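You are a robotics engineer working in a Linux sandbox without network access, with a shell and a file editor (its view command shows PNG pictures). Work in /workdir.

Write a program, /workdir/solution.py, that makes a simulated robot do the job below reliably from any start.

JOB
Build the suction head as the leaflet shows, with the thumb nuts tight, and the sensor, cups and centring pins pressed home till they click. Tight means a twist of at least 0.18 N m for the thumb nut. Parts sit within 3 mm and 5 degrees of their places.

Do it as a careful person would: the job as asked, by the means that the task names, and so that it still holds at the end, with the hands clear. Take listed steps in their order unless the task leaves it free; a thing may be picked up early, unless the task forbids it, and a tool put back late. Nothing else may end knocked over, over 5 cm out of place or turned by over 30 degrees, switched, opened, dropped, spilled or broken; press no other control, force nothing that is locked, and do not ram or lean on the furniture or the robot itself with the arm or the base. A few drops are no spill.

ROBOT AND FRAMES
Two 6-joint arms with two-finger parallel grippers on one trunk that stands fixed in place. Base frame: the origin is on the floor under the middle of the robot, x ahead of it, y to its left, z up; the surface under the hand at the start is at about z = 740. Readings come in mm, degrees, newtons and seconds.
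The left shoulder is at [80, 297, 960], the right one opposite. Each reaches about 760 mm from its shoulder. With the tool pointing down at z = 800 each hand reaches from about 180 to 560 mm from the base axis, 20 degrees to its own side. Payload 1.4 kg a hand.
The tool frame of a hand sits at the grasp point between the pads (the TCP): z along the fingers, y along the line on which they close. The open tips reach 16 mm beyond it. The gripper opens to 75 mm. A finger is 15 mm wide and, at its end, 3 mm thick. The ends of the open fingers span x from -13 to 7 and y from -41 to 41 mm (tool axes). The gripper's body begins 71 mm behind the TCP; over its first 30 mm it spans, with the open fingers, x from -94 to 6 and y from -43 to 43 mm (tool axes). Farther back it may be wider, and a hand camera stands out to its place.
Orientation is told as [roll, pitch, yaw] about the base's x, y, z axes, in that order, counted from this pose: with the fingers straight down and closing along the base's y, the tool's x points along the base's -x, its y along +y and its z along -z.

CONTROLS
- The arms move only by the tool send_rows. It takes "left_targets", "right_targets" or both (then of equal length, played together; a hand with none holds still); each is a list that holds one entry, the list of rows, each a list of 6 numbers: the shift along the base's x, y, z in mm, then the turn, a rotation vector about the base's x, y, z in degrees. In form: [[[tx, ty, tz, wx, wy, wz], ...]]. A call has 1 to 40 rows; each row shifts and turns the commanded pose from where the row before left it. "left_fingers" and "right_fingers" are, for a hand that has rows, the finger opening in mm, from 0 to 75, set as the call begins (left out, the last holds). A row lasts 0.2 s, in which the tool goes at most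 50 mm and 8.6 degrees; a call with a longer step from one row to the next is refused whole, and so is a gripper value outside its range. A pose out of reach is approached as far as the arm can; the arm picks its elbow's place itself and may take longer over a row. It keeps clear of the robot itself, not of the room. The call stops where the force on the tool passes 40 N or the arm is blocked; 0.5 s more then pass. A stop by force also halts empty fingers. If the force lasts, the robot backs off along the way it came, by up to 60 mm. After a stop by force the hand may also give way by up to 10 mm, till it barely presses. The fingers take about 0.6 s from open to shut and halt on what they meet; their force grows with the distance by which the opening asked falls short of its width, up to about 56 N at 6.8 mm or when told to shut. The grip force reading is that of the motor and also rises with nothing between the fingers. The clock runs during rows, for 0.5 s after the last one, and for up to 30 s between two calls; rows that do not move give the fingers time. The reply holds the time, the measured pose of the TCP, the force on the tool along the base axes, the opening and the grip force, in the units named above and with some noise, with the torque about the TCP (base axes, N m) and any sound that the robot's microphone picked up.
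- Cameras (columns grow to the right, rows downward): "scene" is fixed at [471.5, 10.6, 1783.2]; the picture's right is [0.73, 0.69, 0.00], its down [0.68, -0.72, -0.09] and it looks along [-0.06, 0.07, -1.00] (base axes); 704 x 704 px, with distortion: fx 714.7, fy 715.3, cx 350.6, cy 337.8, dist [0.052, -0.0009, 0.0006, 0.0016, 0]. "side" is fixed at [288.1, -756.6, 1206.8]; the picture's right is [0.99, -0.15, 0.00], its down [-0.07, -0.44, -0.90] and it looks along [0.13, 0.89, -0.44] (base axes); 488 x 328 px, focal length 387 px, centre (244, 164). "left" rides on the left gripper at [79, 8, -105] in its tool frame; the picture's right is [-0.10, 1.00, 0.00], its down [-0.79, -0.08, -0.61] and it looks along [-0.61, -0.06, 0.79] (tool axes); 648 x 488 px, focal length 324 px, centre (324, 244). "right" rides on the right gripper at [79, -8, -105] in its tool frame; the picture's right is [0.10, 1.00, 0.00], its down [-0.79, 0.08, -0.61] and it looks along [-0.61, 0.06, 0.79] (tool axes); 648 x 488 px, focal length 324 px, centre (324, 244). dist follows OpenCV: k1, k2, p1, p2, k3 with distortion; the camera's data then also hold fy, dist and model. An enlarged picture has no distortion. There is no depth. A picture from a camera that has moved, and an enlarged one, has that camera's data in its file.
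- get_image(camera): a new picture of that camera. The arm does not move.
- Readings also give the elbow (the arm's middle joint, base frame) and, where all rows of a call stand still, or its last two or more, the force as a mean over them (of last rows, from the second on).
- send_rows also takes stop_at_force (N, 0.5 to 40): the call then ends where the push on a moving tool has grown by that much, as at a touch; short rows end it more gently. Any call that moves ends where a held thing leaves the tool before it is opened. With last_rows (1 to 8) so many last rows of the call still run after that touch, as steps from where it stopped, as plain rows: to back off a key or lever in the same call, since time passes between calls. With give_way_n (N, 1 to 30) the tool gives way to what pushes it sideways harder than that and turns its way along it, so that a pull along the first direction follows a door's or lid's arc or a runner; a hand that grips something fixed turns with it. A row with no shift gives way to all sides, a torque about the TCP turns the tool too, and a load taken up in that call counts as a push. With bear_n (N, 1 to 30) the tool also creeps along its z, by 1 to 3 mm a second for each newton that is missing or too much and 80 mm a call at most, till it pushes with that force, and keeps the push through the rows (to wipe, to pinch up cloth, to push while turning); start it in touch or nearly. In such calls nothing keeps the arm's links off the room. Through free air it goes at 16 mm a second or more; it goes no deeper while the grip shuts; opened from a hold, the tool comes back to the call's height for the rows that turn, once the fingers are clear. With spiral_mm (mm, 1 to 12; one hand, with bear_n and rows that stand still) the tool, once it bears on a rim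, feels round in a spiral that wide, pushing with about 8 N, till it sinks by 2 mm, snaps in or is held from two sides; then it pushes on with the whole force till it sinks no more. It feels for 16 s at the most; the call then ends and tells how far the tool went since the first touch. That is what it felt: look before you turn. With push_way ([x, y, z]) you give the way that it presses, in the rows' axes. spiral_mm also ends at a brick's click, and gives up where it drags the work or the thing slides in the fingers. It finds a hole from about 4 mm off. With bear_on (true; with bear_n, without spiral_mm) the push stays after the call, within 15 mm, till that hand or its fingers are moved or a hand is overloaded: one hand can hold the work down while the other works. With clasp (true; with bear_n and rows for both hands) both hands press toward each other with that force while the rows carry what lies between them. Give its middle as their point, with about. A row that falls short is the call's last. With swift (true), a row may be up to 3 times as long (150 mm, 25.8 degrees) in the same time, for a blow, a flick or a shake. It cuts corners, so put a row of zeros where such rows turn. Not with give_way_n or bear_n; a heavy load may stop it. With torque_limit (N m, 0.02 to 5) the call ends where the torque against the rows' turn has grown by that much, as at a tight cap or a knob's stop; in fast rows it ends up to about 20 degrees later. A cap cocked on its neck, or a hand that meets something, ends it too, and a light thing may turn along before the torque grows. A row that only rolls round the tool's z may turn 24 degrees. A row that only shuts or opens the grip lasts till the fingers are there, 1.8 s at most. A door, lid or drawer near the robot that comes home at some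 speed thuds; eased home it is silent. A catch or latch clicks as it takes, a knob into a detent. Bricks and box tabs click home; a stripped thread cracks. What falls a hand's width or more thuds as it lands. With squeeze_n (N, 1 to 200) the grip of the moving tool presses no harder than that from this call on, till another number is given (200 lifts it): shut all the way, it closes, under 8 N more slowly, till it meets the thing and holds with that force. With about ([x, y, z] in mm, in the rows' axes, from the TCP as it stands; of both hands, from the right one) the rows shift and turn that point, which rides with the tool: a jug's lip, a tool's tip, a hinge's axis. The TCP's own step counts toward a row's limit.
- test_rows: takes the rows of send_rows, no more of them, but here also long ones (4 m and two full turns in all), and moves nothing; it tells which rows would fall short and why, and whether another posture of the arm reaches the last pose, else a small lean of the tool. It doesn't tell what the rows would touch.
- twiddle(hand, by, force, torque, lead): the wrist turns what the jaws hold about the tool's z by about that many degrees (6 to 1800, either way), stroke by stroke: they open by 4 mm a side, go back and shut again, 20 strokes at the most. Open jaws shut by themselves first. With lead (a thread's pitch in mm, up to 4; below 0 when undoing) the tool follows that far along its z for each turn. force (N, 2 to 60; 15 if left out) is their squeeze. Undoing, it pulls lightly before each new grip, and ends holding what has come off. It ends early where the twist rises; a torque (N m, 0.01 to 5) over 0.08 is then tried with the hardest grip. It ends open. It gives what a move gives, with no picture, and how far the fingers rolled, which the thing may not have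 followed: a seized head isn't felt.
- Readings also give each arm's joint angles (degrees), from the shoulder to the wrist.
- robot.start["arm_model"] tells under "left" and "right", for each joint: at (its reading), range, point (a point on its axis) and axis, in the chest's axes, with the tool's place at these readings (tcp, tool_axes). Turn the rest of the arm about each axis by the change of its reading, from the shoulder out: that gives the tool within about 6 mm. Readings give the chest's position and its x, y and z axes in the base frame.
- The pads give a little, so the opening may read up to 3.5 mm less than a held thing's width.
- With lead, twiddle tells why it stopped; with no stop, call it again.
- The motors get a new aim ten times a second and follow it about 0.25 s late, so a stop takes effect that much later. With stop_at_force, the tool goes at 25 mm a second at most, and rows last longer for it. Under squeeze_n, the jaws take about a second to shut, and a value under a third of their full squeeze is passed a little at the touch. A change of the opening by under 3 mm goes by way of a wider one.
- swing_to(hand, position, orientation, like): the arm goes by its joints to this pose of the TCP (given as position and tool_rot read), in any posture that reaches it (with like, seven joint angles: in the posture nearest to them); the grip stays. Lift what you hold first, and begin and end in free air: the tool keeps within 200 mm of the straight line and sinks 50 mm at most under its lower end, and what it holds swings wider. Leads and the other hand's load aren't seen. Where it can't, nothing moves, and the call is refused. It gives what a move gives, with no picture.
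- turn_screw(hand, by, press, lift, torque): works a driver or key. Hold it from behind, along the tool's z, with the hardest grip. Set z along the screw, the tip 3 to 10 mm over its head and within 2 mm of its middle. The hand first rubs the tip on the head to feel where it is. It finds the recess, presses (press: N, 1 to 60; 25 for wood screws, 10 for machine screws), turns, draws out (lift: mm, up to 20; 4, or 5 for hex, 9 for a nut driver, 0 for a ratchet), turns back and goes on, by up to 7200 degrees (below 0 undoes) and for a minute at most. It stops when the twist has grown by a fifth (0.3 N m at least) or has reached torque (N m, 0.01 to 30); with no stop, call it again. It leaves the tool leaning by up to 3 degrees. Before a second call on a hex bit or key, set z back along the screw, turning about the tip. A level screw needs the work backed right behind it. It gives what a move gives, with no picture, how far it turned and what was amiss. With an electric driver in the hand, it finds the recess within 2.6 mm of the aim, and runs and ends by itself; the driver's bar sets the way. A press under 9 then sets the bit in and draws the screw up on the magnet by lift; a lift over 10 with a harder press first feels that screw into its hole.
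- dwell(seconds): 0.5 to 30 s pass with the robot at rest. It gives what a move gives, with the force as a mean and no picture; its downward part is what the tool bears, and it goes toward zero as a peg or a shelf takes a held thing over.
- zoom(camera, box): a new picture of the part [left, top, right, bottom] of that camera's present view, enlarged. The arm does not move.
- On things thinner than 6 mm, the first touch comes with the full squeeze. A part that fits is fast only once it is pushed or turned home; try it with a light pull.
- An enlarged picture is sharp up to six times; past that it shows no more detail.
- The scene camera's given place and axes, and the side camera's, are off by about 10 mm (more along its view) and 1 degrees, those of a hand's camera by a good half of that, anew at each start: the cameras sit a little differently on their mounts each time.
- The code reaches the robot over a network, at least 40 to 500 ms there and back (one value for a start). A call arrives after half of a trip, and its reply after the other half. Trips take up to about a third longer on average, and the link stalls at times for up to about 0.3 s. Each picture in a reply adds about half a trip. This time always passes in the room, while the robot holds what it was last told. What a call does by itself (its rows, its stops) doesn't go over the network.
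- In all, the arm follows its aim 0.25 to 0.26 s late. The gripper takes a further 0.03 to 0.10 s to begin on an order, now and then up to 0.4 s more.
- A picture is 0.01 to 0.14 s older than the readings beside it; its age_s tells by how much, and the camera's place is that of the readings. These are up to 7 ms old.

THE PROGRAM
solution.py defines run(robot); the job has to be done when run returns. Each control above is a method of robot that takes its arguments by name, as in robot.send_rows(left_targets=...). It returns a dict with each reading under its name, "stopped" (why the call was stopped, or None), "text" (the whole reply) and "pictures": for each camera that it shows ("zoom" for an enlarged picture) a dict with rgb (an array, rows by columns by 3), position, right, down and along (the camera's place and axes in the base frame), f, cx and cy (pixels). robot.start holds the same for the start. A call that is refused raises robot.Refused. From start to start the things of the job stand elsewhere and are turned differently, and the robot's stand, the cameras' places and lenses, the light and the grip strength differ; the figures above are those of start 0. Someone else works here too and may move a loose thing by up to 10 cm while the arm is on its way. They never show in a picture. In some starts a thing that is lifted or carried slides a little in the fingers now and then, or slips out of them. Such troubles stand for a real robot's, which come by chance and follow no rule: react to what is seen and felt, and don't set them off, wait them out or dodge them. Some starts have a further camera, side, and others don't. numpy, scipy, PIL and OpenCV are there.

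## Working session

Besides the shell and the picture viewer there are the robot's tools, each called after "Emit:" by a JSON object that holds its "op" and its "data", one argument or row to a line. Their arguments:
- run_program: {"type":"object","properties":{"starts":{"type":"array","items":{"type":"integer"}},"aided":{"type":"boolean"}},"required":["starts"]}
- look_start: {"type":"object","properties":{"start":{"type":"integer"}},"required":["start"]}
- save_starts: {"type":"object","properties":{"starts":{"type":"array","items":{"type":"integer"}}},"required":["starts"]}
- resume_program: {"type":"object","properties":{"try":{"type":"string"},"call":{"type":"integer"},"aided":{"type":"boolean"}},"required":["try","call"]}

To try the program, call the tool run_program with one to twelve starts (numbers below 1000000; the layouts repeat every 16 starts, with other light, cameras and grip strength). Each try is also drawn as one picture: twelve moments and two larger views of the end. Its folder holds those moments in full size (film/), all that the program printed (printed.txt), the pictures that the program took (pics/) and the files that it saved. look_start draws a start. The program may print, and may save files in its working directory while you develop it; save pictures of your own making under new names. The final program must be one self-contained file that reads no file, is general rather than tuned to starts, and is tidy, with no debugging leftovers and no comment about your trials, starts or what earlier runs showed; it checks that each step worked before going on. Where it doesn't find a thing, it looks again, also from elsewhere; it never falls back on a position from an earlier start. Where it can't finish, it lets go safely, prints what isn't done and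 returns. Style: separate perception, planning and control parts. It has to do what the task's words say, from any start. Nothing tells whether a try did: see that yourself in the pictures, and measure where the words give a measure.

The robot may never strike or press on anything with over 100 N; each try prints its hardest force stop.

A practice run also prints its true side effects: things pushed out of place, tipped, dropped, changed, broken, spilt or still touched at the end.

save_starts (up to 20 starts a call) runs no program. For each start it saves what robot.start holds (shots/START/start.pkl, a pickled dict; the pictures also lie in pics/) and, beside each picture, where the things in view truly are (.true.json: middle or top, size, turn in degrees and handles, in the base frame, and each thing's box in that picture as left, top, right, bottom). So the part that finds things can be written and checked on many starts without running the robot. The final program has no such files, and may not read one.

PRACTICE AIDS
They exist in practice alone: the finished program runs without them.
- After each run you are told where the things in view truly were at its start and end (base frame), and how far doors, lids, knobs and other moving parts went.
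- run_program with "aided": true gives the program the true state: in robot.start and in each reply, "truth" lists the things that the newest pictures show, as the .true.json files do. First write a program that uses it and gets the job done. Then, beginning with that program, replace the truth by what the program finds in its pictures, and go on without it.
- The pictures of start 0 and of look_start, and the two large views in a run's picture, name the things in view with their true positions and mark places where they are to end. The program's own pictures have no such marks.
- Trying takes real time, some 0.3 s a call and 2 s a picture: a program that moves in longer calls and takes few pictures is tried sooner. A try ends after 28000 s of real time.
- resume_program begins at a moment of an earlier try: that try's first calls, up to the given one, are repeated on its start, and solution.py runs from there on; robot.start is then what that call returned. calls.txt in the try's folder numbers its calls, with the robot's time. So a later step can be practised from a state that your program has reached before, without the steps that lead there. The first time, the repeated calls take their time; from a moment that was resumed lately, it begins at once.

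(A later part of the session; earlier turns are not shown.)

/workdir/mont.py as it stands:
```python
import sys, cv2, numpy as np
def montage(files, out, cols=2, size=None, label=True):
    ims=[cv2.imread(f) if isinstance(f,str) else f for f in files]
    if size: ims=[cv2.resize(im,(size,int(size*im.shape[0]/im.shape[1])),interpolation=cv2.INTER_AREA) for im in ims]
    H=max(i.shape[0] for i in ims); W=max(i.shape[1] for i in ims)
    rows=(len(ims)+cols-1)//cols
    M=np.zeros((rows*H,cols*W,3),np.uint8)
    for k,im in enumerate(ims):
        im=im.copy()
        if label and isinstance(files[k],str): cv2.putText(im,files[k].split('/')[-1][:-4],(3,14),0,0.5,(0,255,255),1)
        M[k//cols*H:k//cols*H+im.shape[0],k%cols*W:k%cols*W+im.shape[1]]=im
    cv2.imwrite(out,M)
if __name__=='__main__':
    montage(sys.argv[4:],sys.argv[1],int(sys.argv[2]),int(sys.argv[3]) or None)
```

View /workdir/runs/023_start119/film.png

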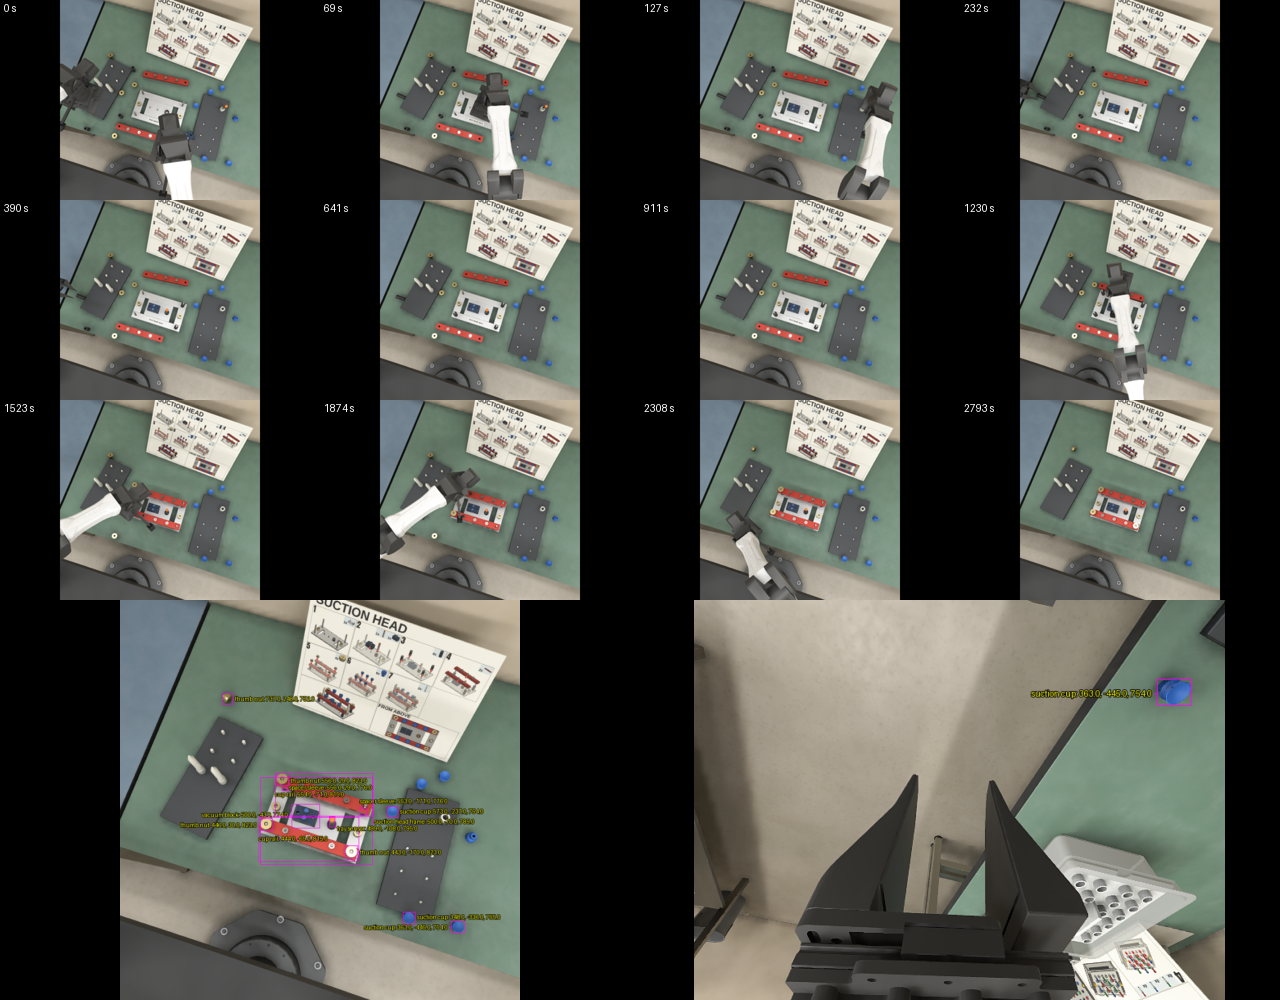

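```bash
cd /workdir && sed -n 119,162p runs/023_start119/log.txt | cut -c1-200; echo ......; sed -n 253,375p runs/023_start119/log.txt | cut -c1-200 | grep -v '^   [a-z]* [0-9]' | head -100
```

```text
CK 99
ROUTE spacer sleeve [462.5 319.6 760.3] [100. -55.  14.] left 0.7 161.1
   go [-10.   3. -11. -33.   3. -31.] [ 23.  70. -52. -42. -34.  39.] [ 1.2  1.4 -0.3]
  find spacer sleeve 0.86 202 [(0.73, 89), (0.72, 91), (0.39, 91)] was 90 off [-5.3 -1.4 -7. ]
  learnt [ 1.1  2.6 -3.2  0.2 -0.3 -0.1] rest 750.0 749.0
  pic 103 find
  take left 0.7 [ -3.7   1.6 -10.7  -0.9   0.1  -0.5] slant 0 open 32.0
   go [-16. -24.  15. -30.   4.  19.] [-23.  69.  46. -38. -34. -33.] [0.7 1.4 0.7]
   go [  7. -22.   3.   2.  14.  -4.] [ 24.  72.   7. -34. -35. -36.] [ 0.3 -0.   1. ]
  grip 0.0 [ 0.3  0.   1.1  0.2 -0.1 -0.1] [ 0.6 -3.2  4.2 -1.5  0.1  0.3]
TROUBLE 107 Astray('the fingers did not get the spacer sleeve')
CK 107
   go [-14.  -2.   8.   4. -21. -14.] [-21. -67.  45.  39.  29. -35.] [-0.2 -0.5 -0.2]
  scene frame 0.81
SURVEY 117 23 [504.5 -86.1 740. ] [(1.12, 'sensor tray'), (1.16, 'suction cup')]
ROUTE spacer sleeve [459.7 320.2 760.4] [100. -55.  14.] left 0.8 191.4
   go [ 12.  14.   3. -16.  -7.  28.] [ 23.  75. -51. -34.  31. -35.] [-0.2 -1.  -1.2]
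  find spacer sleeve 0.85 196 [(0.73, 90), (0.72, 90), (0.61, 90)] was 90 off [-2.3  2.3 -8.7]
  learnt [ 0.7 -0.4 -1.8 -0.1 -0.  -0. ] rest 750.0 748.7
  pic 121 find
  take left 2.5 [  2.1  37.1 -10.5   0.    0.  179.3] slant 0 open 32.0
   go [ 9. -3. 10.  5.  9. 10.] [-20.  75. -51.  39. -37.  39.] [-0.6 -0.7 -0.2]
  find spacer sleeve 0.91 199 [(0.76, 90), (0.76, 91), (0.58, 89)] was 90 off [-2.4  1.1 -0. ]
  learnt [ 1.1 -0.3 -0.5  0.  -0.  -0. ] rest 749.5 748.9
  pic 125 find
  take left 1.9 [-1.5  1.  -0.8 -1.   0.1  0.3] slant 0 open 32.0
   go [ -1.  -6.  22.   1.   6. -25.] [-21.  75.  45. -32. -37. -38.] [-1.4 -0.2 -0.3]
  grip 0.0 [-1.4 -0.2 -0.1 -0.   0.1 -0.2] [ 1.  -0.7  4.7 -1.3 -0.2  0.5]
TROUBLE 128 Astray('the fingers did not get the spacer sleeve')
CK 128
   go [-26. -32.  35.  -3. -12. -26.] [-21. -67.  42.  38.  32. -35.] [-1.3 -1.2 -0.1]
  scene frame 0.81
SURVEY 138 23 [504.5 -86.1 740. ] [(0.76, 'spacer sleeve'), (1.11, 'sensor tray')]
ROUTE spacer sleeve [664.7  99.9 739.9] [100. -55.  14.] left 0.4 238.5
   go [ -4.  -1. -14.  -4.  -5.  21.] [ 23.  76. -53. -33.  34.  39.] [ 0.9 -0.1  1.1]
  find spacer sleeve 0.84 249 [(0.95, 1)] was 0 off [-2.7 -4.2 -1.5]
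  learnt [ 0.4  0.1  1.3 -0.1 -0.1 -0. ] rest 762.1 762.4
  pic 142 find
  take left 0.6 [-2.5 -4.8 -0.3  0.  -1.7  6.2] slant 0 open 32.0
   go [ -6.  -2. -11.  11. -36. -22.] [ 24.  76. -53.  39.  34.  37.] [ 0.2 -0.3  0.4]
   go [  6. -35.  30. -10. -16.  -3.] [ 25.  76.  42. -32.  38.  40.] [-0.5 -0.9  1.8]
  grip 16.9 [-0.5 -0.9  1.7 -0.1 -0.1 -0.2] [-0.3 -1.8 -0.5 -0.2 -0.2  0. ]
   go [ -2.  25.  20. -38.  19.  -4.] [ -2. -67. -51.  37.  38.  15.] [-0.1  0.9 -2.9]
CK 146
......
CK 205
ROUTE spacer sleeve [456.5 287.8 739.9] [-100.   55.   14.] left 0.3 372.3
   go [ 10. -26. -20.   6.   0.   0.] [-26. -88.  44.  47.  35.  32.] [ 0.6 -0.4  1.9]
   go [  9.  28.  -7.  34. -26.  20.] [ 21.  80.  49. -37. -40. -37.] [-1.4 -1.5 -2. ]
  find spacer sleeve 0.82 184 [(0.65, 90), (0.63, 90), (0.56, 83)] was 2 off [ -6.   14.2 -14.4]
  learnt [ 0.2  0.1  0.6 -0.  -0.1  0. ] rest 748.5 748.8
  pic 211 find
  take left 4.0 [ -0.8  32.4 -20.5 -44.5  46.   76.2] slant 0 open 32.0
   go [11.  2. 18.  6. 11.  3.] [-20.  80. -54.  42. -37.  40.] [-1.2 -1.  -0.8]
  find spacer sleeve 0.87 205 [(0.75, 91), (0.74, 90), (0.64, 92)] was 90 off [ 0.7 -0.6  1.5]
  learnt [-0.3  0.3 -0.5  0.  -0.   0. ] rest 749.5 748.9
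  pic 215 find
  take left 3.4 [ 0.2 -0.3  0.9 -0.3  0.   0.6] slant 0 open 32.0
   go [-15.  11.  25. -19. -12. -23.] [-21.  80.  50. -37. -39.  40.] [-1.3  0.3 -1.3]
  grip 11.7 [-1.3  0.1 -1.1 -0.2  0.  -0. ] [ 1.5 -0.8  2.6 -0.8 -0.3  0.4]
TROUBLE 218 Astray('the fingers did not get the spacer sleeve')
CK 218
   go [ -0.  -5.  13. -19.  -9.  10.] [-20. -81.  47.  42.  38. -37.] [ 0.4  0.1 -0.4]
  scene frame 0.79
SURVEY 228 22 [505.  -85.2 740. ] [(1.12, 'sensor tray'), (1.16, 'suction cup')]
ROUTE spacer sleeve [319.6 212.4 740. ] [-100.  -55.   14.] left 0.1 401.5
   go [ -8. -93.  17.  35.  18.  39.] [ 19. -81.  45. -34.  39.  43.] [-0.5  0.8  2.9]
  find spacer sleeve 0.87 282 [(0.99, 2)] was 0 off [-4.4 -0.1 -0.8]
  learnt [ 0.5  0.1  0.5 -0.  -0.   0. ] rest 762.1 762.4
  pic 232 find
  take left 0.3 [-3.5 -0.6 -0.2  1.   1.2  5.8] slant 0 open 32.0
   go [  0.  17.   7. -25.   1. -12.] [ 20.  79.  43. -39.  37.  38.] [ 0.   0.1 -0.8]
  grip 16.1 [-0.   0.1 -0.8  0.  -0.  -0.1] [-0.4 -0.1 -0.8  0.   0.1  0.1]
   go [-14. -15.   4.  11.  -2.   7.] [ -0. -75. -54.  45.  32.  19.] [-0.2  0.6  0.4]
CK 235
 LEG seat 0.2 426.5
   go [-19.  24. -51.  42. -20.  -6.] [ 20.  77. -55.  43. -37. -37.] [1.  0.6 0.4]
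  frame 0.77 1283 tool [-0.1  1.4  0.4 -0.2 -0.   0.2] place [ 0.6 -0.1 -0.3]
  sight spacer sleeve 0.75 260 [ 0.6  3.1  0.4  0.9  0.7 -0.3] along -1.1 sd [0.6 0.1 1.  0.6 0.3 2.2]
  pic 239 seat
  misses [[3.44, 5.04, 90.94]] tilt 1.2
   go [ -2.  45. -25.  16.   6.   2.] [ 20. -73.  43. -36.  37.  39.] [ 0.2  0.3 -2.5]
  frame 0.72 1291 tool [ 0.2  0.5 -0.5  0.   0.1  0. ] place [ 0.5 -0.3 -0.3]
  sight spacer sleeve 0.74 254 [ 0.2  0.1 -0.4  0.1 -0.1 -0. ] along -1.0 sd [0.4 0.1 0.7 0.6 0.3 2.2]
  pic 242 seat
  misses [[0.13, 1.35, 80.47]] tilt 0.4
   trim [-2.  -1.2] [   0.    0.    0.    0. -100. -300.] [ -13.    4.   18.   -9. -100. -282.]
   trim [-0.7 -0.6] [   0.    0.    0.    0.  -36. -145.] [  -6.   -6.   14.  -11.  -44. -134.]
  dipped 0.19 [[0.11, 0.05, -1.96]]
   go [  0.  23. -32.  14.   7.   5.] [ 21. -78.  45. -38.  36.  39.] [ 0.7 -0.3 -0.3]
  pushed [[0.63, -0.3, -7.29]]
   go [  2.  -6.   4. -15. -12.   7.] [ 14.  71.  45. -38. -23.  39.] [ 0.1 -0.8  0.4]
  slid [[0.1, -1.0, 61.0]] 
   go [ -2. -37. -64.  81.   9.   1.] [-12.  74.  45. -38.  36. -15.] [ 0.7 -0.   5.5]
  slid [[0.9, -0.2, 58.5]] 
  wiggled [[-1.3, -0.3, 55.9]]
   go [ -7.  23. -31.  23. -18. -12.] [-20.  74.  45. -38. -35. -37.] [ 0.3 -0.1 -0.4]
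  slid [[0.2, -0.2, 47.5]] 
   go [  6.   3. -15.  14.   0.   2.] [ 21.  74.  45. -38.  36.   3.] [-0.2 -0.5  0.4]
  slid [[-0.2, -0.6, 40.0]] 
   go [-10.   3. -17.  17.  -0.   0.] [-20.  74.  45. -38.  21. -37.] [0.6 0.5 0.5]
  slid [[0.6, 0.5, 32.4]] 
   go [16. -2.  6. -9. 14. 16.] [ 21.  74.  45. -38.  36.  39.] [-0.6 -0.8 -0. ]
  slid [[-0.5, -0.7, 24.4]] 
   go [ -8.  12. -37.  53.   6.  -7.] [-20.  74.  45. -38. -35. -37.] [0.3 0.9 0.5]
  slid [[0.2, 1.0, 17.0]] 
   go [ 20.  -9. -28.  48.  -5.   2.] [ 21.  74.  45. -38. -35.  39.] [-1.2 -1.3  1.7]
  slid [[-1.2, -1.3, 10.7]] 
   go [-11.   6. -30.  41. -11.   9.] [-20.  74.  45. -38. -30. -37.] [0.2 0.5 0.6]
  slid [[0.0, 0.5, 3.4]] 
   go [ 19.  -6. -30.  56.   2.   1.] [ 21.  74.  45. -38.  36.  25.] [-1.2 -1.   1.4]
  slid [[-1.3, -0.9, -1.0]] 
   go [ -3.  23. -19.  47.  13.   2.] [ -9. -78. -49.  43.   5. -11.] [-0.8  1.3 -1.3]
  frame 0.72 1035 tool [ 0.1 -0.2 -0.4 -0.1 -0.1 -0. ] place [ 0.4  0.1 -0.3]
  sight spacer sleeve 0.82 259 [-0.1 -0.   0.2 -0.  -0.3  0. ] along -0.9 sd [0.4 0.1 0.5 0.2 0.3 0.5]
  pic 262 done
  inspect True [[-0.13, -0.03, 0.23]] tilt 0.3
SEAT spacer sleeve 0.2 True  465
CK 262
   go [-22.  14.   8.  -3. -13. -15.] [-20. -81. -47.  38. -13. -37.] [ 0.6  1.4 -1.5]
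   go [-14.   6. -42.  52.   9. -33.] [-17. -83.  45.  38.  36.  39.] [-0.4  0.9  1.6]
ROUTE spacer sleeve [747.7 298.3 752.1] [-100.   55.   14.] left 9.6 472.7
   go [   4. -171.  385. -303.   15.  -10.] [ 21.  74. -47. -38.  35.  39.] [0.2 0.  0.4]
  resync [   4. -171.  385. -303.   15.  -10.]
  not found spacer sleeve [(0.12, 0.29), (0.04, 0.46), (0.01, 0.43)]
  pic 271 find
TROUBLE 271 Astray('the spacer sleeve is not where it was')
CK 271
   go [  1. -29.  10. -51. -19.  11.] [-15. -83.  45.  32. -35. -35.] [1.1 1.4 0.6]
  scene frame 0.78
SURVEY 281 22 [504.9 -86.  740. ] [(1.11, 'sensor tray'), (1.17, 'suction cup')]
   go [-33. -36.  17. -33. -23. -13.] [ 21. -83.  44. -38. -33. -36.] [0.4 1.  0.5]
   go [ -1. -28.  74. -35.  26.   1.] [ 25.  74. -47.  38.  35.  39.] [-1.8  0.6 -1.3]
   go [ -7.  22. -32.  53. -23.  41.] [ 25. -78.  42. -34. -30.  39.] [-0.9 -0.1 -0.2]
ROUTE spacer sleeve [690.  154.8 758.3] [-100.   55.   14.] left 9.2 526.0
   go [  5.  39. -71.  36.  -3. -16.] [-16.  74. -47. -40.  32.  34.] [ 0.8 -0.8 -0.3]
  not found spacer sleeve [(0.12, 0.33), (0.01, 0.22), (-0.0, 0.29)]
  pic 294 find
TROUBLE 294 Astray('the spacer sleeve is not where it was')
CK 294
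   go [ 13. -26.  50.   6.   1.  13.] [-16.  69.  42.  38. -27. -36.] [-0.  -2.6 -0.9]
  scene frame 0.78
SURVEY 304 22 [504.9 -86.  740. ] [(1.12, 'sensor tray'), (1.17, 'suction cup')]
   go [-26. -14. -40.   0. -12.  -5.] [ 25. -78.  36. -44. -27. -38.] [1.7 1.6 2.1]
   go [ -3.  13.  -6.   8. -23.   9.] [ 25.  72. -47.  37. -26.  36.] [-0.1 -0.5 -0.6]
```

```bash
cd /workdir && cat src/p_job.py
```

```text
# ======================================================================================
# The job
# ======================================================================================

class Job:
    """Fills the seats one after the other, and takes stock anew after any trouble."""

    LOOK_HEIGHT, PATIENCE = 55.0, 30

    def __init__(self, robot):
        self.robot, self.world = robot, World(Body(robot))
        self.planner, self.survey = Planner(self.world), Survey(self.world)
        self.arms = {hand: Arm(self.planner, hand) for hand in HANDS}
        self.mishaps = (Trouble, robot.Refused, ArithmeticError, LookupError, ValueError, cv2.error)
        self.calibrated, self.frame_stale, self.things_stale = set(), True, True
        self.steps, self.audited = [], True
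        self.route, self.legs_in_hand = None, 0

    def open_seats(self):
        """The seats that are not done, of the earliest step that has any."""
        return next(filter(None, ([seat for seat in seats if not seat.done] for seats in self.steps)), [])

    def holder(self):
        """The arm that holds a part, if any."""
        return next((arm for arm in self.arms.values() if self.world.load(arm.hand)), None)

    # ---- Getting ready ----

    def park(self, arm):
        """Takes an arm out of the way; a loaded one stays over the table."""
        q = ASIDE if self.world.load(arm.hand) else PARKED
        if np.abs(arm.q - q).max() > 4:
            if self.world.ground is None:
                arm.follow(np.linspace(arm.q, q, 40)[1:])
            else:
                arm.travel(q)

    def use(self, hand):
        """Gives an arm, with the other one out of its way."""
        self.park(self.arms[other_hand(hand)])
        return self.arms[hand]

    def take_stock(self):
        """Surveys the table with the arms out of the way. A loaded arm hides too much for more than the frame."""
        for arm in self.arms.values():
            self.park(arm)
        view = self.survey.overview()
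        if not self.survey.find_frame(view):
            raise Astray("the frame does not show")
        self.frame_stale = False
        if not self.holder():
            self.survey.find_loose_things(view)
            self.things_stale = False
        survey_overlay(self, view)  # DEV
        return view

    def calibrate(self, arm):
        """Looks at the frame from three sides."""
        seen = 0
        for askew, height in ((0, 190), (-55, 175), (55, 175), (25, 230), (-25, 230)):
            tool = self.planner.viewpoint(arm.hand, self.world.pose(self.world.frame)[:3, 3], height,
                                          askew * arm.links.mirror)
            if tool is not None and seen < 3:
                arm.travel(arm.joints(tool), WIDE_OPEN)
                arm.eye.look()
                if not seen:
                    arm.eye.learn_mount()
                seen += arm.eye.learn_from_frame()
                overlay(arm.eye, [self.world.frame], 'cal')  # DEV
        if seen < 2:
            raise Astray("the %s camera does not find the frame" % arm.hand)
        self.calibrated.add(arm.hand)

    def get_ready(self):
        if self.frame_stale or self.things_stale and not self.holder():
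            self.take_stock()
        for hand in HANDS:
            if hand not in self.calibrated:
                self.calibrate(self.use(hand))

    def search(self, kinds):
        """Looks over the table with the hand cameras till one more part of these kinds turns up."""
        known = len(self.world.things)
        for hand, (x, y) in itertools.product(HANDS, ((280, 380), (480, 340), (480, 90), (280, 110))):
            arm = self.use(hand)
            tool = self.planner.viewpoint(hand, np.array([x, -arm.links.mirror * y, TABLE]), 170)
            if tool is not None:
                arm.travel(arm.joints(tool), WIDE_OPEN)
                self.survey.find_from_hand(arm.eye, kinds)
                if len(self.world.things) > known:
                    return

    # ---- Picking up and putting down ----

    def fetch(self, seats):
        """Takes up a part for one of these seats."""
        kinds = [seat.kind for seat in seats]
        self.route, leg = next_route(self.planner, seats)
        if self.route is None and any(len(self.world.loose(kind)) < kinds.count(kind) for kind in kinds):
            self.search(set(kinds))
            self.route, leg = next_route(self.planner, seats)
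        if self.route is None:
            raise Astray("no %s can be taken" % kinds[0].name)
        print('ROUTE', self.route.part.kind.name, self.route.part.local[:3, 3], self.route.seat.local[:3, 3], leg.hand, round(leg.cost, 1), self.world.body.readings['time_s'])  # DEV
        self.take(leg)

    def take(self, leg):
        """Looks at a loose part from near by, picks it up and lifts it."""
        part, seat = self.route.part, self.route.seat
        for _ in range(4):
            arm, planned = self.use(leg.hand), leg
            arm.travel(self.planner.above(arm.hand, arm.joints(leg.tool), self.LOOK_HEIGHT), leg.opening)
            arm.eye.look(apply(part.local, part.kind.shape.middle), part.kind.shape.radius + 16)
            found = arm.eye.is_hidden(part) and arm.eye.learn_from_frame() or arm.eye.find(part)
            overlay(arm.eye, [part], 'find')  # DEV
            if not found:
                self.planner.avoid(arm.hand, leg.tool)
                self.world.missed(part)
                raise Astray("the %s is not where it was" % part.kind.name)
            leg = Route(self.planner, part, seat).first_leg((leg.hand, leg.tool))
            if not leg.hand:
                raise Trouble("there is no way to take the %s" % part.kind.name)
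            change = step_between(planned.tool, leg.tool)
            print('  take', leg.hand, round(leg.cost, 1), change, 'slant', leg.slant, 'open', leg.opening)  # DEV
            if leg.hand == planned.hand and np.linalg.norm(change[3:]) < 35 and np.linalg.norm(change[:3]) < 30:
                break
        else:
            raise Astray("the %s does not show clearly" % part.kind.name)
        if np.linalg.norm(change) > 8:
            arm.move(self.planner.above(arm.hand, arm.joints(leg.tool), self.LOOK_HEIGHT), 30, opening=leg.opening)
        self.close_on(arm, part, leg)
        self.legs_in_hand = 0
        try:
            arm.rise(30, 12 if part.kind in HOLDERS else 20)
        except Blocked:
            arm.release(leg.opening)
            raise
        if leg.action == "snatch":
            self.lay_down(arm)

    def close_on(self, arm, part, leg):
        """Brings the open fingers round a part and shuts them."""
        arm.move(arm.joints(leg.tool), 15, opening=leg.opening)
        if abs(arm.tool[2, 3] - leg.tool[2, 3]) > 2:
            arm.dip(9 * Z, arm.tool[2, 3] - leg.tool[2, 3])
        arm.trim(9 * Z[None], apply(leg.tool, [9 * Z]), leg.tool[:3, 2], 2.2, 1)
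        reached = inverse(arm.tool)
        width = arm.grip()
        print('  grip', width, step_between(leg.tool, inverse(reached)), step_between(inverse(reached), arm.tool))  # DEV
        if not (8 if leg.action == "snatch" else leg.width - 4) < width < leg.width + 3:
            self.planner.avoid(arm.hand, leg.tool)
            arm.release(max(leg.opening, width + 6))
            if width < 3:
                self.world.missed(part)
            raise Astray("the fingers did not get the %s" % part.kind.name)
        meant = reached @ leg.tool @ slanted(-leg.slant)
        between = apply(meant, 9 * Z)
        squared = np.r_[-between[1] * Y, turn_vector(turn_between(meant[:3, 1], Y))]
        part.local, part.carrier = nudged(reached @ self.world.pose(part), squared, between), arm.hand
        part.doubt = spread_of([1.0, 0.4, 1.0], [1, 3, 1]) * (1 + abs(leg.slant) / 6)
        arm.held_width = width

    def set_down(self, arm, leg):
        part = self.world.load(arm.hand)
        arm.travel(self.planner.above(arm.hand, arm.joints(leg.tool), 25))
        arm.move(arm.joints(shifted(leg.tool, -2.5 * Z)), 8, free=False)
        arm.set_aim(arm.q)
        self.world.hand_over(part, "table")
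        arm.release(leg.opening)
        arm.rise(40)

    def lay_down(self, arm):
        """Gets rid of a part that the hand can't go on with."""
        leg = lay_down_leg(self.planner, arm.hand, arm.held_width + 1.5)
        if not leg.action:
            raise Trouble("there is no room to put the part down")
        self.things_stale = True
        self.set_down(arm, leg)

    def hand_over(self, giver, leg):
        """Holds the part out, and takes it with the other hand."""
        part, then = self.route.part, leg.then
        taker, take = self.arms[then.hand], inverse(part.local) @ then.tool
        giver.travel(giver.joints(leg.tool))
        taker.travel(taker.joints(self.world.pose(part) @ take @ pose(-70 * Z)), then.opening)
        away = taker.q
        try:
            for back in (70, 35):
                taker.move(taker.joints(self.world.pose(part) @ take @ pose(-back * Z)))
                taker.eye.look(apply(self.world.pose(part), part.kind.shape.middle), part.kind.shape.radius + 20)
                seen = taker.eye.sight(part, spread_of(back / 15, 2))
                overlay(taker.eye, [part], 'hand')  # DEV
                if not seen:
                    raise Trouble("the %s does not show in the other hand" % part.kind.name)
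            then.tool = self.world.pose(part) @ take
            self.close_on(taker, part, then)
        except Trouble:
            self.planner.avoid(giver.hand, leg.tool)
            taker.move(away)
            raise
        giver.release(leg.opening)
        giver.move(giver.joints(giver.tool @ pose(-50 * Z)))
        self.park(giver)

    def carry_on(self, arm):
        """Does the next leg for the part in hand."""
        self.legs_in_hand += 1
        leg = Route(self.planner, self.route.part, self.route.seat).next_leg(arm.hand, arm.held_width + 1.5)
        print(' LEG', leg.action, round(leg.cost, 1), self.world.body.readings['time_s'])  # DEV
        if not leg.action or self.legs_in_hand > 5:
            self.lay_down(arm)
        else:
            {"seat": self.seat, "set down": self.set_down, "hand over": self.hand_over}[leg.action](arm, leg)

    # ---- Seating ----

    def seat(self, arm, leg):
        """Sets the held part on its seat, unless it has slid too far in the fingers."""
        part, seat = self.route.part, self.route.seat
        fitting = (Threading if part.kind is NUT else Fitting)(arm, seat, part)
        if fitting.approach(leg.tool):
            seat.fast, seat.pushes = False, 0
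            self.mount(fitting, leg.opening, [fitting.enter, fitting.push_home])

    def mount(self, fitting, opening, steps):
        """Does these steps, lets go and looks. A part that may be on its mate is let go even after trouble."""
        arm = fitting.arm
        arm.sounds = ""
        try:
            for step in steps:
                step()
        except self.mishaps:
            say('  trouble at the seat', repr(sys.exc_info()[1])[:90])  # DEV
            if not fitting.engaged():
                raise
        fitting.let_go(opening)
        heard = len(arm.sounds)
        arm.rise(35)
        fitting.seat.fast &= "pop" not in arm.sounds[heard:]
        self.check(arm, fitting.seat)

    def measure(self, arm, seat, near=True):
        """Gives how high the part on a seat sits. If it isn't there at all, the seat is free again."""
        height = inspect(arm, seat) if near else None
        for askew in (0, 45, -45)[near:]:
            top = apply(self.world.pose(seat.base) @ seat.local, seat.kind.height * Z)
            tool = self.planner.viewpoint(arm.hand, top, 70, askew) if height is None else None
            if tool is not None:
                arm.travel(arm.joints(tool), WIDE_OPEN)
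                height = inspect(arm, seat)
        if height is None:
            self.world.things.remove(seat.part)
            seat.part, seat.done = None, False
            raise Astray("the %s is not on its seat" % seat.kind.name)
        return height

    def check(self, arm, seat):
        """Sees whether the part on a seat is home."""
        height, self.audited = self.measure(arm, seat), False
        held = seat.fast or not seat.snap and seat.kind is not NUT
        seat.done = held and height < (3.5 if seat.fast else 1.8 if seat.pushes < 2 else 2.6)
        print('SEAT', seat.kind.name, round(height, 1), seat.done, arm.sounds, round(arm.body.readings['time_s']))  # DEV

    def audit(self):
        """Sees from above whether all that was mounted is still there, and from near by where it does not show."""
        view = self.take_stock()
        for seat in [seat for seats in self.steps for seat in seats if self.survey.doubts(view, seat.part)]:
            arm = self.use(HANDS[int(self.world.pose(seat.part)[1, 3] < 0)])
            say('  doubt', seat.kind.name, self.robot.n)  # DEV
            if self.measure(arm, seat, near=False) > 4:
                seat.done = seat.fast = False
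        self.audited = True

    def push_again(self, seat):
        """Takes hold of a part that may not be home yet, and pushes it there."""
        part, leg = seat.part, regrip_leg(self.planner, seat.part)
        if not leg.hand:
            raise Astray("the %s can't be reached on its seat" % part.kind.name)
        arm = self.use(leg.hand)
        arm.travel(self.planner.above(arm.hand, arm.joints(leg.tool), 35), leg.opening)
        self.check(arm, seat)
        if not seat.done:
            self.route, self.legs_in_hand = Route(self.planner, part, seat), 0
            self.close_on(arm, part, regrip_leg(self.planner, part, (leg.hand, leg.tool), [leg.hand]))
            seat.part, fitting = None, Fitting(arm, seat, part)
            self.mount(fitting, leg.opening, [fitting.on_mate, fitting.push_home])

    def screw_down(self, seat):
        """Runs down and tightens the nut on a seat, with the hand that can turn it best."""
        drop = max(seat.part.local[2, 3] - seat.local[2, 3], 0)
        plans = {hand: self.planner.stroke(hand, seat.part, drop) for hand in HANDS}
        hand = min(HANDS, key=lambda each: plans[each][0])
        cost, first, degrees = plans[hand]
        print('SCREW', hand, round(cost, 2), degrees, round(angle(first[:3, 2], -Z)))  # DEV
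        if not np.isfinite(cost):
            raise Astray("the thumb nut can't be reached on its stud")
        arm = self.use(hand)
        screwing = Screwing(arm, seat, first, degrees)
        arm.travel(self.planner.above(hand, arm.joints(first), 30), Screwing.OPENING)
        self.check(arm, seat)
        if not seat.done:
            screwing.run()
            seat.fast = True
            arm.rise(30)
            self.check(arm, seat)

    # ---- The whole ----

    def advance(self):
        """Does the next thing toward filling the open seats."""
        self.get_ready()
        seats = self.open_seats()
        begun = next((seat for seat in seats if seat.part), None)
        if self.holder():
            self.carry_on(self.use(self.holder().hand))
        elif begun:
            (self.screw_down if begun.kind is NUT else self.push_again)(begun)
        elif seats:
            self.fetch(seats)
        else:
            self.audit()

    def recover(self, trouble):
        """Frees the hands after trouble, and notes what has to be looked at anew."""
        if isinstance(trouble, (Astray, Blocked, Lost)):
            self.frame_stale = self.things_stale = True
        for arm in self.arms.values():
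            load = self.world.load(arm.hand)
            if load and not arm.held_width:
                self.world.things.remove(load)
            if arm.shut and not arm.held_width:
                arm.relax()
                arm.release(arm.opening + 14)
            if isinstance(trouble, Blocked) and np.abs(arm.q - PARKED).max() > 4:
                arm.rise(30)

    def complete_steps(self):
        """Works till all seats of the steps so far are done and were seen so. Tells whether that worked."""
        fruitless, most, trouble = 0, 0, None
        while fruitless < self.PATIENCE and (self.open_seats() or not self.audited):
            try:
                if trouble:
                    self.recover(trouble)
                checkpoint(self)  # DEV
                self.advance()
                trouble = None
            except self.mishaps as mishap:
                report(self, mishap)  # DEV
                trouble = mishap
            done = sum(seat.done for seats in self.steps for seat in seats)
            fruitless, most = (0, done) if done > most else (fruitless + 1, most)
        if trouble:
            print("Giving up:", trouble)
        return fruitless < self.PATIENCE

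    def withdraw(self):
        """Puts down what is still held, and takes both hands clear."""
        for _ in range(3):
            try:
                self.recover(None)
                if self.holder():
                    self.lay_down(self.use(self.holder().hand))
                for arm in self.arms.values():
                    self.park(arm)
                return
            except self.mishaps as mishap:
                print("While withdrawing:", mishap)

    def run(self):
        for arm in self.arms.values():
            arm.relax()
        for seats in leaflet_steps(self.world.frame):
            self.steps.append(seats)
            if not self.complete_steps():
                undone = ", ".join(seat.kind.name for seat in self.open_seats()) or "the last look"
                print("Not done: %s, and all later steps of the leaflet." % undone)
                break
        else:
            print("The suction head is built.")
        self.withdraw()


def run(robot):
    Job(robot).run()
```

```bash
cd /workdir && ls runs/023_start119/*.jpg | sed 's/.*\///' | tr '\n' ' ' | cut -c1-1500; python3 mont.py /tmp/m.png 3 420 runs/023_start119/o0103find.jpg runs/023_start119/o0121find.jpg runs/023_start119/o0125find.jpg runs/023_start119/o0211find.jpg runs/023_start119/o0215find.jpg runs/023_start119/o0228survey.jpg
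```

```text
o0012survey.jpg o0015cal.jpg o0018cal.jpg o0021cal.jpg o0026cal.jpg o0029cal.jpg o0032cal.jpg o0036find.jpg o0046seat.jpg o0049seat.jpg o0055seat.jpg o0062done.jpg o0067find.jpg o0075seat.jpg o0078seat.jpg o0089done.jpg o0099survey.jpg o0103find.jpg o0117survey.jpg o0121find.jpg o0125find.jpg o0138survey.jpg o0142find.jpg o0150seat.jpg o0153seat.jpg o0161seat.jpg o0170done.jpg o0176find.jpg o0183seat.jpg o0186seat.jpg o0200seat.jpg o0205done.jpg o0211find.jpg o0215find.jpg o0228survey.jpg o0232find.jpg o0239seat.jpg o0242seat.jpg o0262done.jpg o0271find.jpg o0281survey.jpg o0294find.jpg o0304survey.jpg o0325find.jpg o0335survey.jpg o0372survey.jpg o0380find.jpg o0390survey.jpg o0403find.jpg o0413survey.jpg o0449survey.jpg o0485survey.jpg o0495find.jpg o0502seat.jpg o0505seat.jpg o0514seat.jpg o0520seat.jpg o0526seat.jpg o0536done.jpg o0546survey.jpg o0549find.jpg o0567survey.jpg o0570find.jpg o0588survey.jpg o0591find.jpg o0597seat.jpg o0599seat.jpg o0609seat.jpg o0614seat.jpg o0622seat.jpg o0630done.jpg o0633find.jpg o0650survey.jpg o0653find.jpg o0659seat.jpg o0661seat.jpg o0666seat.jpg o0674done.jpg o0684survey.jpg o0688find.jpg o0701survey.jpg o0706find.jpg o0711find.jpg o0719seat.jpg o0723seat.jpg o0726seat.jpg o0738done.jpg o0742done.jpg o0761done.jpg o0779done.jpg o0797done.jpg o0805done.jpg o0830survey.jpg o0834done.jpg o0844done.jpg o0869survey.jpg o0873done.jpg o0883done.jpg o0891done.jpg o0895find.jpg o0902seat.jpg o0905seat.jpg o0920seat.jpg o0927seat.jpg o0934don
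```

View /tmp/m.png

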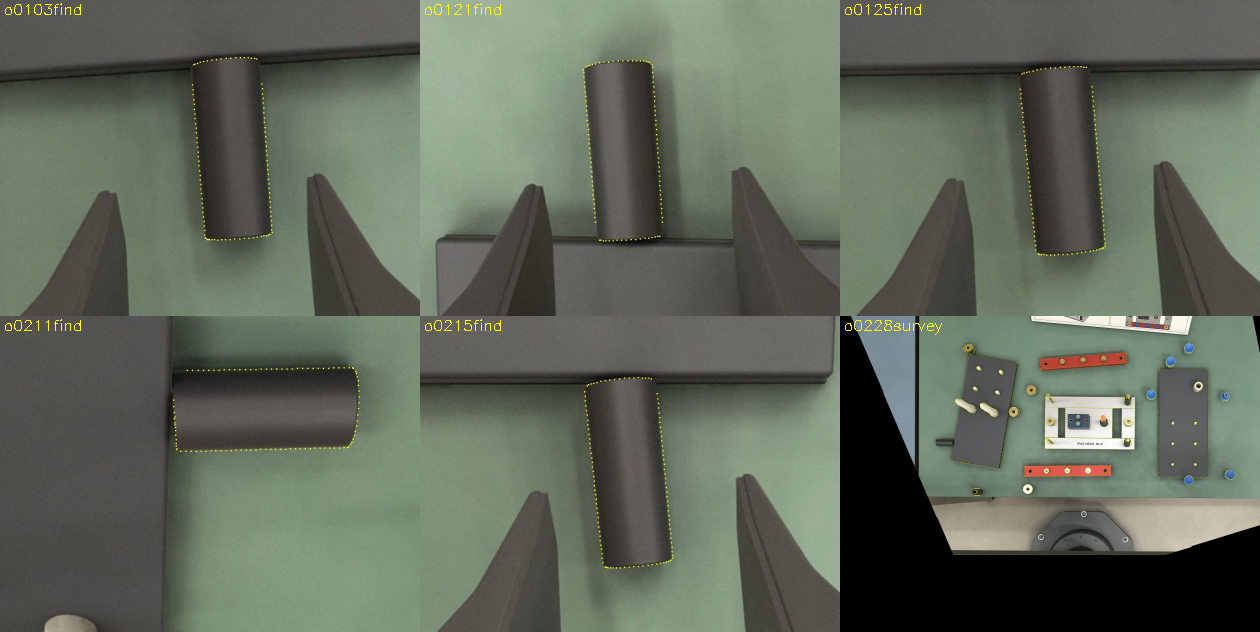

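```bash
cd /workdir && cat src/k_plan.py
```

```text
# ======================================================================================
# Planning: the seats and the grips
# ======================================================================================

class Seat:
    """The place of one part on the frame or on a rail.

    mouth is the height at which the part's underside meets its mate, and points are where on that
    underside it does so. A part with a snap is pressed till it clicks; then it is fast, as is a
    nut that is tight. pushes counts how often the part that is on the seat was pushed home, and
    failures how often one did not find the mouth.
    """

    def __init__(self, kind, base, place, mouth, points=((0, 0, 0),), snap=False):
        self.kind, self.base, self.snap = kind, base, snap
        self.local, self.depth, self.points = pose(place), mouth - place[2], np.array(points, float)
        self.part, self.fast, self.pushes, self.failures, self.done = None, False, 0, 0, False


def leaflet_steps(frame):
    """The seats in the leaflet's order; those of one step may be filled in any order."""
    rail_foot = PLATE_TOP + 45
    rails = [Seat(RAIL, frame, (0, 55 * s, rail_foot), STUD_TOP, [(-100, 0, 0), (100, 0, 0)]) for s in SIDES]
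    yield [Seat(BLOCK, frame, (*BLOCK_PLACE, PLATE_TOP), DOWEL_TOP, [(-19, 0, 0), (19, 0, 0)]),
           Seat(SENSOR, frame, (*COLLAR, PLATE_TOP), SOCKET_TOP, snap=True)]
    yield [Seat(SLEEVE, frame, (*place, PLATE_TOP), STUD_TOP) for place in STUDS]
    yield rails
    yield [Seat(NUT, frame, (*place, rail_foot + BAR_TOP), STUD_TOP) for place in STUDS]
    yield [Seat(CUP, rail.part, (x, 0, BARB_FOOT + 0.3), BARB_TOP, snap=True) for rail in rails for x in BARBS]
    yield [Seat(PIN, frame, (*place, PLATE_TOP), SOCKET_TOP, snap=True) for place in BUSHINGS]


def alike(kind, T, near):
    """Of the poses in which a part looks as at T, the one that is turned least from another pose."""
    axes = [0, 2] if kind.period else [2]
    T = max(T @ kind.turns(360), key=lambda each: (each[:3, axes] * near[:3, axes]).sum())
    return T if kind.period else pose(T[:3, 3], turn_between(near[:3, 2], T[:3, 2]) @ near[:3, :3])


def leaning(yaw, lean):
    """The tool's rotation when it faces that way and its fingers lean forward by so much."""
    return turn(yaw * Z) @ turn(-lean * Y) @ TOOL_DOWN


def slanted(degrees):
    """The turn of a tool about the middle of its pads that lifts one finger."""
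    return nudged(np.eye(4), np.r_[0, 0, 0, degrees * X], 9 * Z)


def pinches(width, section, heights, leans=range(-180, 180, 15), yaw=0, depths=(6, 12), cost=0.0):
    """Grips across an upright section (low, high) of a part: the tool's pose, the width and the cost."""
    line = np.outer(np.arange(*section, 0.5), Z)
    for height, lean, depth in itertools.product(heights, leans, depths):
        tool = pose(height * Z, leaning(yaw, lean)) @ pose((1, 0, -depth))
        x, _, z = apply(inverse(tool), line).T
        touch = 0.5 * ((z > -10) & (z < FINGERTIP) & (x < 6.3) & (x > -6.1 - 0.85 * (FINGERTIP - z))).sum()
        if touch > 6:
            yield tool, width, cost + 0.05 * max(0, 14 - touch) + 0.02 * (depth - 6) + (wrap(lean, 180) / 120) ** 2


def hexagon_pinches(leans):
    """Grips on the flats of a rail's hexagons, with the lowest corner of the pads at their foot."""
    for x, yaw, lean in itertools.product(BARBS, (30, 90, 150), leans):
        R = leaning(yaw, lean)
        corner = np.array([6.3 * np.sign(lean), 0, FINGERTIP])
        aside = 2 * np.sign(lean) * unit(R[:, 0] * (1, 1, 0))
        yield (pose((BAR_TOP + 1) * Z + x * X + aside - R @ corner, R), 13.0,
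               (lean / 120) ** 2 + 0.3 * (yaw != 90) + 1.5 * (x != 0))


class Grips:
    """Ways to hold a kind: the tool's poses in its frame, the widths, and what speaks against each.

    slants are the angles by which the fingers may come down askew, to set the part straight as they shut.
    """

    def __init__(self, kind, *lists, slants=(0, 12)):
        self.kind, self.slants = kind, slants
        self.tools, self.widths, self.costs = (np.array(each) for each in zip(*itertools.chain(*lists)))

    def clear_of_palm(self):
        skin = self.kind.shape.skin(10.0)
        clear = [HAND_BODY.distance(apply(inverse(tool), skin)).min() > 6 for tool in self.tools]
        self.tools, self.widths, self.costs = self.tools[clear], self.widths[clear], self.costs[clear]
        return self


HAND_BODY = Shape(*PALM.pieces, *CAMERA.pieces, *WRIST.pieces)
GRIPS = {grips.kind: grips.clear_of_palm() for grips in (
    Grips(SENSOR, pinches(12, (2, 80), (15, 42, 66))),
    Grips(PIN, pinches(15, (21, 95), (32, 58, 84))),
    Grips(SLEEVE, pinches(18, (1, 44), (22, 35), range(-90, 91, 15)), slants=(0, 12, 24)),
    Grips(NUT, pinches(25, (4.7, 16.7), (11, 14), depths=(9, 13)), slants=(0, 12, 24)),
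    Grips(CUP, pinches(24, (12, 28), (17, 22), depths=(8, 13)), slants=(0, 12, 24)),
    Grips(BLOCK, pinches(36, (0, 30), (15, 22), depths=(6,)),
          pinches(56, (0, 30), (15, 22), yaw=90, depths=(6,), cost=0.3)),
    Grips(RAIL, hexagon_pinches((-30, -15, 0, 8, 15, 22, 30, 36, 42, 48)),
          pinches(28, (0, 16), (10,), range(-30, 46, 15), depths=(10,), cost=0.3)))}
FINGER_POINTS = [Shape(*finger.pieces[:2]).skin(6.0) for finger in FINGERS]
BODY_POINTS = np.vstack([WRIST.skin(30.0)] + [shape.skin(16.0) for shape in (
    PALM, CAMERA, *[Shape(finger.pieces[2]) for finger in FINGERS])])


def hand_points(opening):
    """Points on the fingers and on the rest of a hand, in its tool frame."""
    fingers = np.vstack([points + side * opening / 2 * Y for points, side in zip(FINGER_POINTS, SIDES)])
    knuckles = [(x, side * (opening / 2 + 24), z) for side in SIDES
                for x, z in ((7, -46), (-15, -46), (-40, -46), (-64, -46), (-80, -50), (-95, -54))]
    return fingers, np.vstack([BODY_POINTS, knuckles])


def other_hand(hand):
    return HANDS[1 - HANDS.index(hand)]


# ======================================================================================
# Planning: poses of the tools, and the ways between them
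# ======================================================================================

PARKED, ASIDE = np.array([[-75.0, 0, 105, 70, 90, 0], [-12, 14, 102, 54, 90, 0]])


class Option:
    """For each grip, the best pose of one tool at some place, its cost and the fingers' opening there."""

    def __init__(self, tools, costs, openings):
        best = np.arange(len(costs)), costs.argmin(1)
        self.tools, self.costs, self.openings = tools[best], costs[best], openings[best]


class Planner:
    """Weighs poses of the tools and finds clear ways between them."""

    WIDE_GAP, NARROW_GAP, CLEARANCE = 7.0, 3.5, 14.0

    def __init__(self, world):
        self.world, self.calibration = world, world.calibration
        self.failures = []

    def avoid(self, hand, tool):
        """Notes that something went wrong with the tool at this pose."""
        self.failures.append((hand, tool))

    def strain(self, hand, tools):
        """How awkward these poses are for the arm; infinite where it can't take them."""
        q = self.calibration.joints(hand, tools)
        slack = self.calibration.links[hand].slack(q)
        strain = (0.6 * ((15 - slack).clip(0) / 12) ** 2 + ((62 - q[..., 2]).clip(0) / 20) ** 2
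                  + ((np.abs(q[..., 4] - 90) - 30).clip(0) / 50) ** 2 + 0.2 * (q[..., 5] / 118) ** 2)
        for other, tool in self.failures:
            apart = np.linalg.norm(tools[..., :3, 3] - tool[:3, 3], axis=-1) / 30
            askew = np.linalg.norm(tools[..., :3, :3] - tool[:3, :3], axis=(-1, -2)) / 0.6
            strain += (other == hand) * 1.2 * np.exp(-apart ** 2 - askew ** 2)
        return np.where(slack > 2.5, strain, np.inf)

    @staticmethod
    def crowding(terrain, tools, widths):
        """How near a hand at these poses comes to other things, and the best opening for each."""
        costs, openings = np.full(len(tools), np.inf), np.minimum(widths + 2 * Planner.WIDE_GAP, WIDE_OPEN)
        for width, (gap, extra) in itertools.product(np.unique(widths),
                                                     ((Planner.WIDE_GAP, 0), (Planner.NARROW_GAP, 0.4))):
            these = np.flatnonzero((widths == width) & (costs > extra))
            if len(these):
                fingers, body = (terrain.gaps(tools[these], points) for points in hand_points(width + 2 * gap))
                cost = (extra + 0.5 * (1.5 - fingers[0]).clip(0) + 0.2 * (1.5 - fingers[1]).clip(0, 10)
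                        + 0.05 * (1.5 - fingers[2]).clip(0, 10) + 0.015 * (1.5 - fingers[3]).clip(0, 10)
                        + 0.3 * (6 - body[2]).clip(0, 12) + 0.04 * (12 - body[3]).clip(0, 15)
                        + 0.01 * (16 - body[4]).clip(0, 20))
                better = (fingers[0] > -2) & (body[1] > 1) & (cost < costs[these])
                costs[these[better]], openings[these[better]] = cost[better], width + 2 * gap
        return costs, openings

    @staticmethod
    def change(hand, tools, hand_at):
        """The cost of going over to these poses from hand_at, a hand and a tool pose, if there is one."""
        if not hand_at or hand != hand_at[0]:
            return 1.0 if hand_at else 0.0
        return 0.4 * np.linalg.norm(tools[..., :3, :3] - hand_at[1][:3, :3], axis=(-1, -2)).clip(0, 1.5)

    def weigh(self, hand, tools, widths, terrain, rise=0.0):
        """The costs and openings of tool poses, given by grip, from which the tool must rise so far."""
        costs, openings = np.full(tools.shape[:2], np.inf), widths[:, None] + np.zeros(tools.shape[:2])
        fair = (tools[..., 2, 2] < -0.2) & (np.abs(tools[..., 2, 1]) < 0.55)
        costs[fair] = self.strain(hand, tools[fair]) + 2 * tools[fair][:, 2, 1] ** 2
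        if rise:
            costs[fair] = np.maximum(costs[fair], self.strain(hand, pose(rise * Z) @ tools[fair]))
        fair = np.isfinite(costs)
        crowding, openings[fair] = self.crowding(terrain, tools[fair], openings[fair])
        costs[fair] += crowding
        return costs, openings

    def at_spot(self, hand, spot, grips, terrain):
        """How a hand can hold a part that stands at this pose."""
        tools = spot @ grips.kind.turns(15) @ grips.tools[:, None]
        return Option(tools, *self.weigh(hand, tools, grips.widths, terrain))

    def at_part(self, hand, part, terrain, slant=0, hand_at=None):
        """How a hand can take a part. hand_at is a hand and a tool pose to keep near to, if any."""
        T, grips = self.world.pose(part), GRIPS[part.kind]
        if not part.kind.period:
            T = T @ pose(R=turn(heading(T[2, :2]) * Z))
        socketed = part.kind in HOLDERS and T[2, 2] > 0.9
        tools = T @ part.kind.turns(15) @ grips.tools[:, None] @ slanted(slant)
        costs, openings = self.weigh(hand, tools, grips.widths + abs(slant) // 6, terrain, 25.0 * socketed)
        costs += abs(slant) * (1 if socketed else 0.04) + self.change(hand, tools, hand_at)
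        return Option(tools, costs, openings)

    def at_seat(self, hand, seat, grips, terrain, step=15):
        """How a hand can set a part on a seat. With a nut it must have room to turn clockwise."""
        tools = self.world.pose(seat.base) @ seat.local @ seat.kind.turns(step) @ grips.tools[:, None]
        costs, openings = self.weigh(hand, tools, grips.widths, terrain, seat.depth + 15)
        if seat.kind is NUT:
            ahead = np.array([np.roll(costs, k, 1) for k in range(180 // step)])
            costs = np.maximum(ahead[:1 + 60 // step].max(0), 0.6 * ahead.clip(0, 3).mean(0))
        return Option(tools, costs, openings)

    def room_to_turn(self, hand, axis, nut):
        """How far a hand that holds a nut can turn clockwise about an upright axis."""
        angles = np.arange(0, 211, 5)
        tools = np.array([nudged(self.world.carrier_pose(hand), np.r_[0, 0, 0, -degrees * Z], axis) for degrees in angles])
        costs = self.weigh(hand, tools[None], np.array([25.0]), Terrain(self.world, [nut]), 15)[0][0]
        return angles[max(np.argmin(np.r_[costs < max(3, costs[0] + 1), False]) - 1, 0)]

    def stroke(self, hand, nut, drop):
        """The best way to turn a nut that is to go so much lower: its cost, the tool's first pose and the angle."""
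        step, grips = 10, Grips(NUT, pinches(25, (4.7, 16.7), (13,), range(-10, 61, 10), depths=(9,)))
        T = pose(self.world.pose(nut)[:3, 3])
        tools, terrain = T @ NUT.turns(step) @ grips.tools[:, None], Terrain(self.world, [nut])
        costs = np.maximum(*[self.weigh(hand, pose(-down * Z) @ tools, grips.widths, terrain)[0] for down in (0, drop)])
        worst = np.maximum.accumulate([np.roll(costs, k, 1) for k in range(220 // step)])[3:]
        angles = step * np.arange(3, 3 + len(worst))
        costs = 0.4 * (worst + grips.costs[:, None]) - np.log(angles / 220)[:, None, None]
        length, grip, first = np.unravel_index(costs.argmin(), costs.shape)
        return costs.min(), tools[grip, first], angles[length]

    def viewpoint(self, hand, point, height, askew=0.0):
        """A tool pose about so high over a point from which the camera sees it; None if there is none.

        The tool is turned from the arm's line by about askew.
        """
        facing = heading(point - self.calibration.links[hand].shoulder)
        yaws, leans = np.mgrid[-105:106:15, -15:61:15].reshape(2, -1)
        tools = np.array([pose(point, leaning(facing + yaw, lean))
                          @ pose((0.1 * height, 0, -height / math.cos(math.radians(lean))))
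                          for yaw, lean in zip(yaws, leans)])
        costs = self.weigh(hand, tools[None], np.array([WIDE_OPEN - 14]), Terrain(self.world))[0][0]
        costs += ((yaws - askew) / 50) ** 2 + (leans / 60) ** 2
        return tools[costs.argmin()] if np.isfinite(costs.min()) else None

    def above(self, hand, q, height):
        """The joints with the tool so much higher. If it can't rise straight, the whole arm swings up."""
        links, tool = self.calibration.links[hand], self.calibration.tool(hand, q)
        for part in (1, 0.75, 0.5, 0.25, 0):
            raised = self.calibration.joints(hand, shifted(tool, part * height * Z)) if part else q.copy()
            if not part or (links.slack(raised) > 2 and raised[2] > min(40, q[2] - 3)):
                raised[1] -= math.degrees((1 - part) * height / np.linalg.norm((tool[:3, 3] - links.shoulder)[:2]))
                return raised

    def path(self, hand, start, goal, openings):
        """Joint sets that lead up from start, and others that lead on over all things and down to goal."""
        terrain, load = Terrain(self.world), self.world.load(hand)
        points = np.vstack([*hand_points(max(openings)), hand_points(min(openings))[0]]
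                           + ([apply(load.local, load.kind.shape.skin(8.0))] if load else []))

        def clearest(ways):
            gaps = []
            for way in ways:
                gaps.append(terrain.gaps(self.calibration.tool(hand, np.atleast_2d(way)), points)[-1].min())
                if gaps[-1] > self.CLEARANCE:
                    return way
            return ways[int(np.argmax(np.array(gaps) - 0.5 * np.arange(len(gaps))))]

        first, last = (clearest([self.above(hand, q, height) for height in (0, 15, 30, 50, 75, 100, 130)])
                       for q in (start, goal))
        share = np.linspace(0, 1, int(np.abs(last - first).max() / 1.5) + 6)[:, None]
        arch = np.sqrt(np.sin(math.pi * share).clip(0)) * np.eye(6)[1]
        cruise = clearest([first + share * (last - first) - lift * arch for lift in (0, 2, 4, 7, 11, 16, 22)])
        return self.line(hand, start, first), np.vstack([cruise[1:], self.line(hand, last, goal)])

    def line(self, hand, start, goal):
        """Joint sets of a straight move of the tool, as far as the arm can make one."""
        A, B = self.calibration.tool(hand, np.array([start, goal]))
        step = step_between(A, B)
        count = int(max(np.linalg.norm(step[:3]) / 5, np.linalg.norm(step[3:]) / 2)) + 1
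        way = self.calibration.joints(hand, np.array([nudged(A, step * (k + 1) / count) for k in range(count)]))
        return way if self.calibration.links[hand].slack(way).min() > 0 else np.linspace(start, goal, count + 1)[1:]
```

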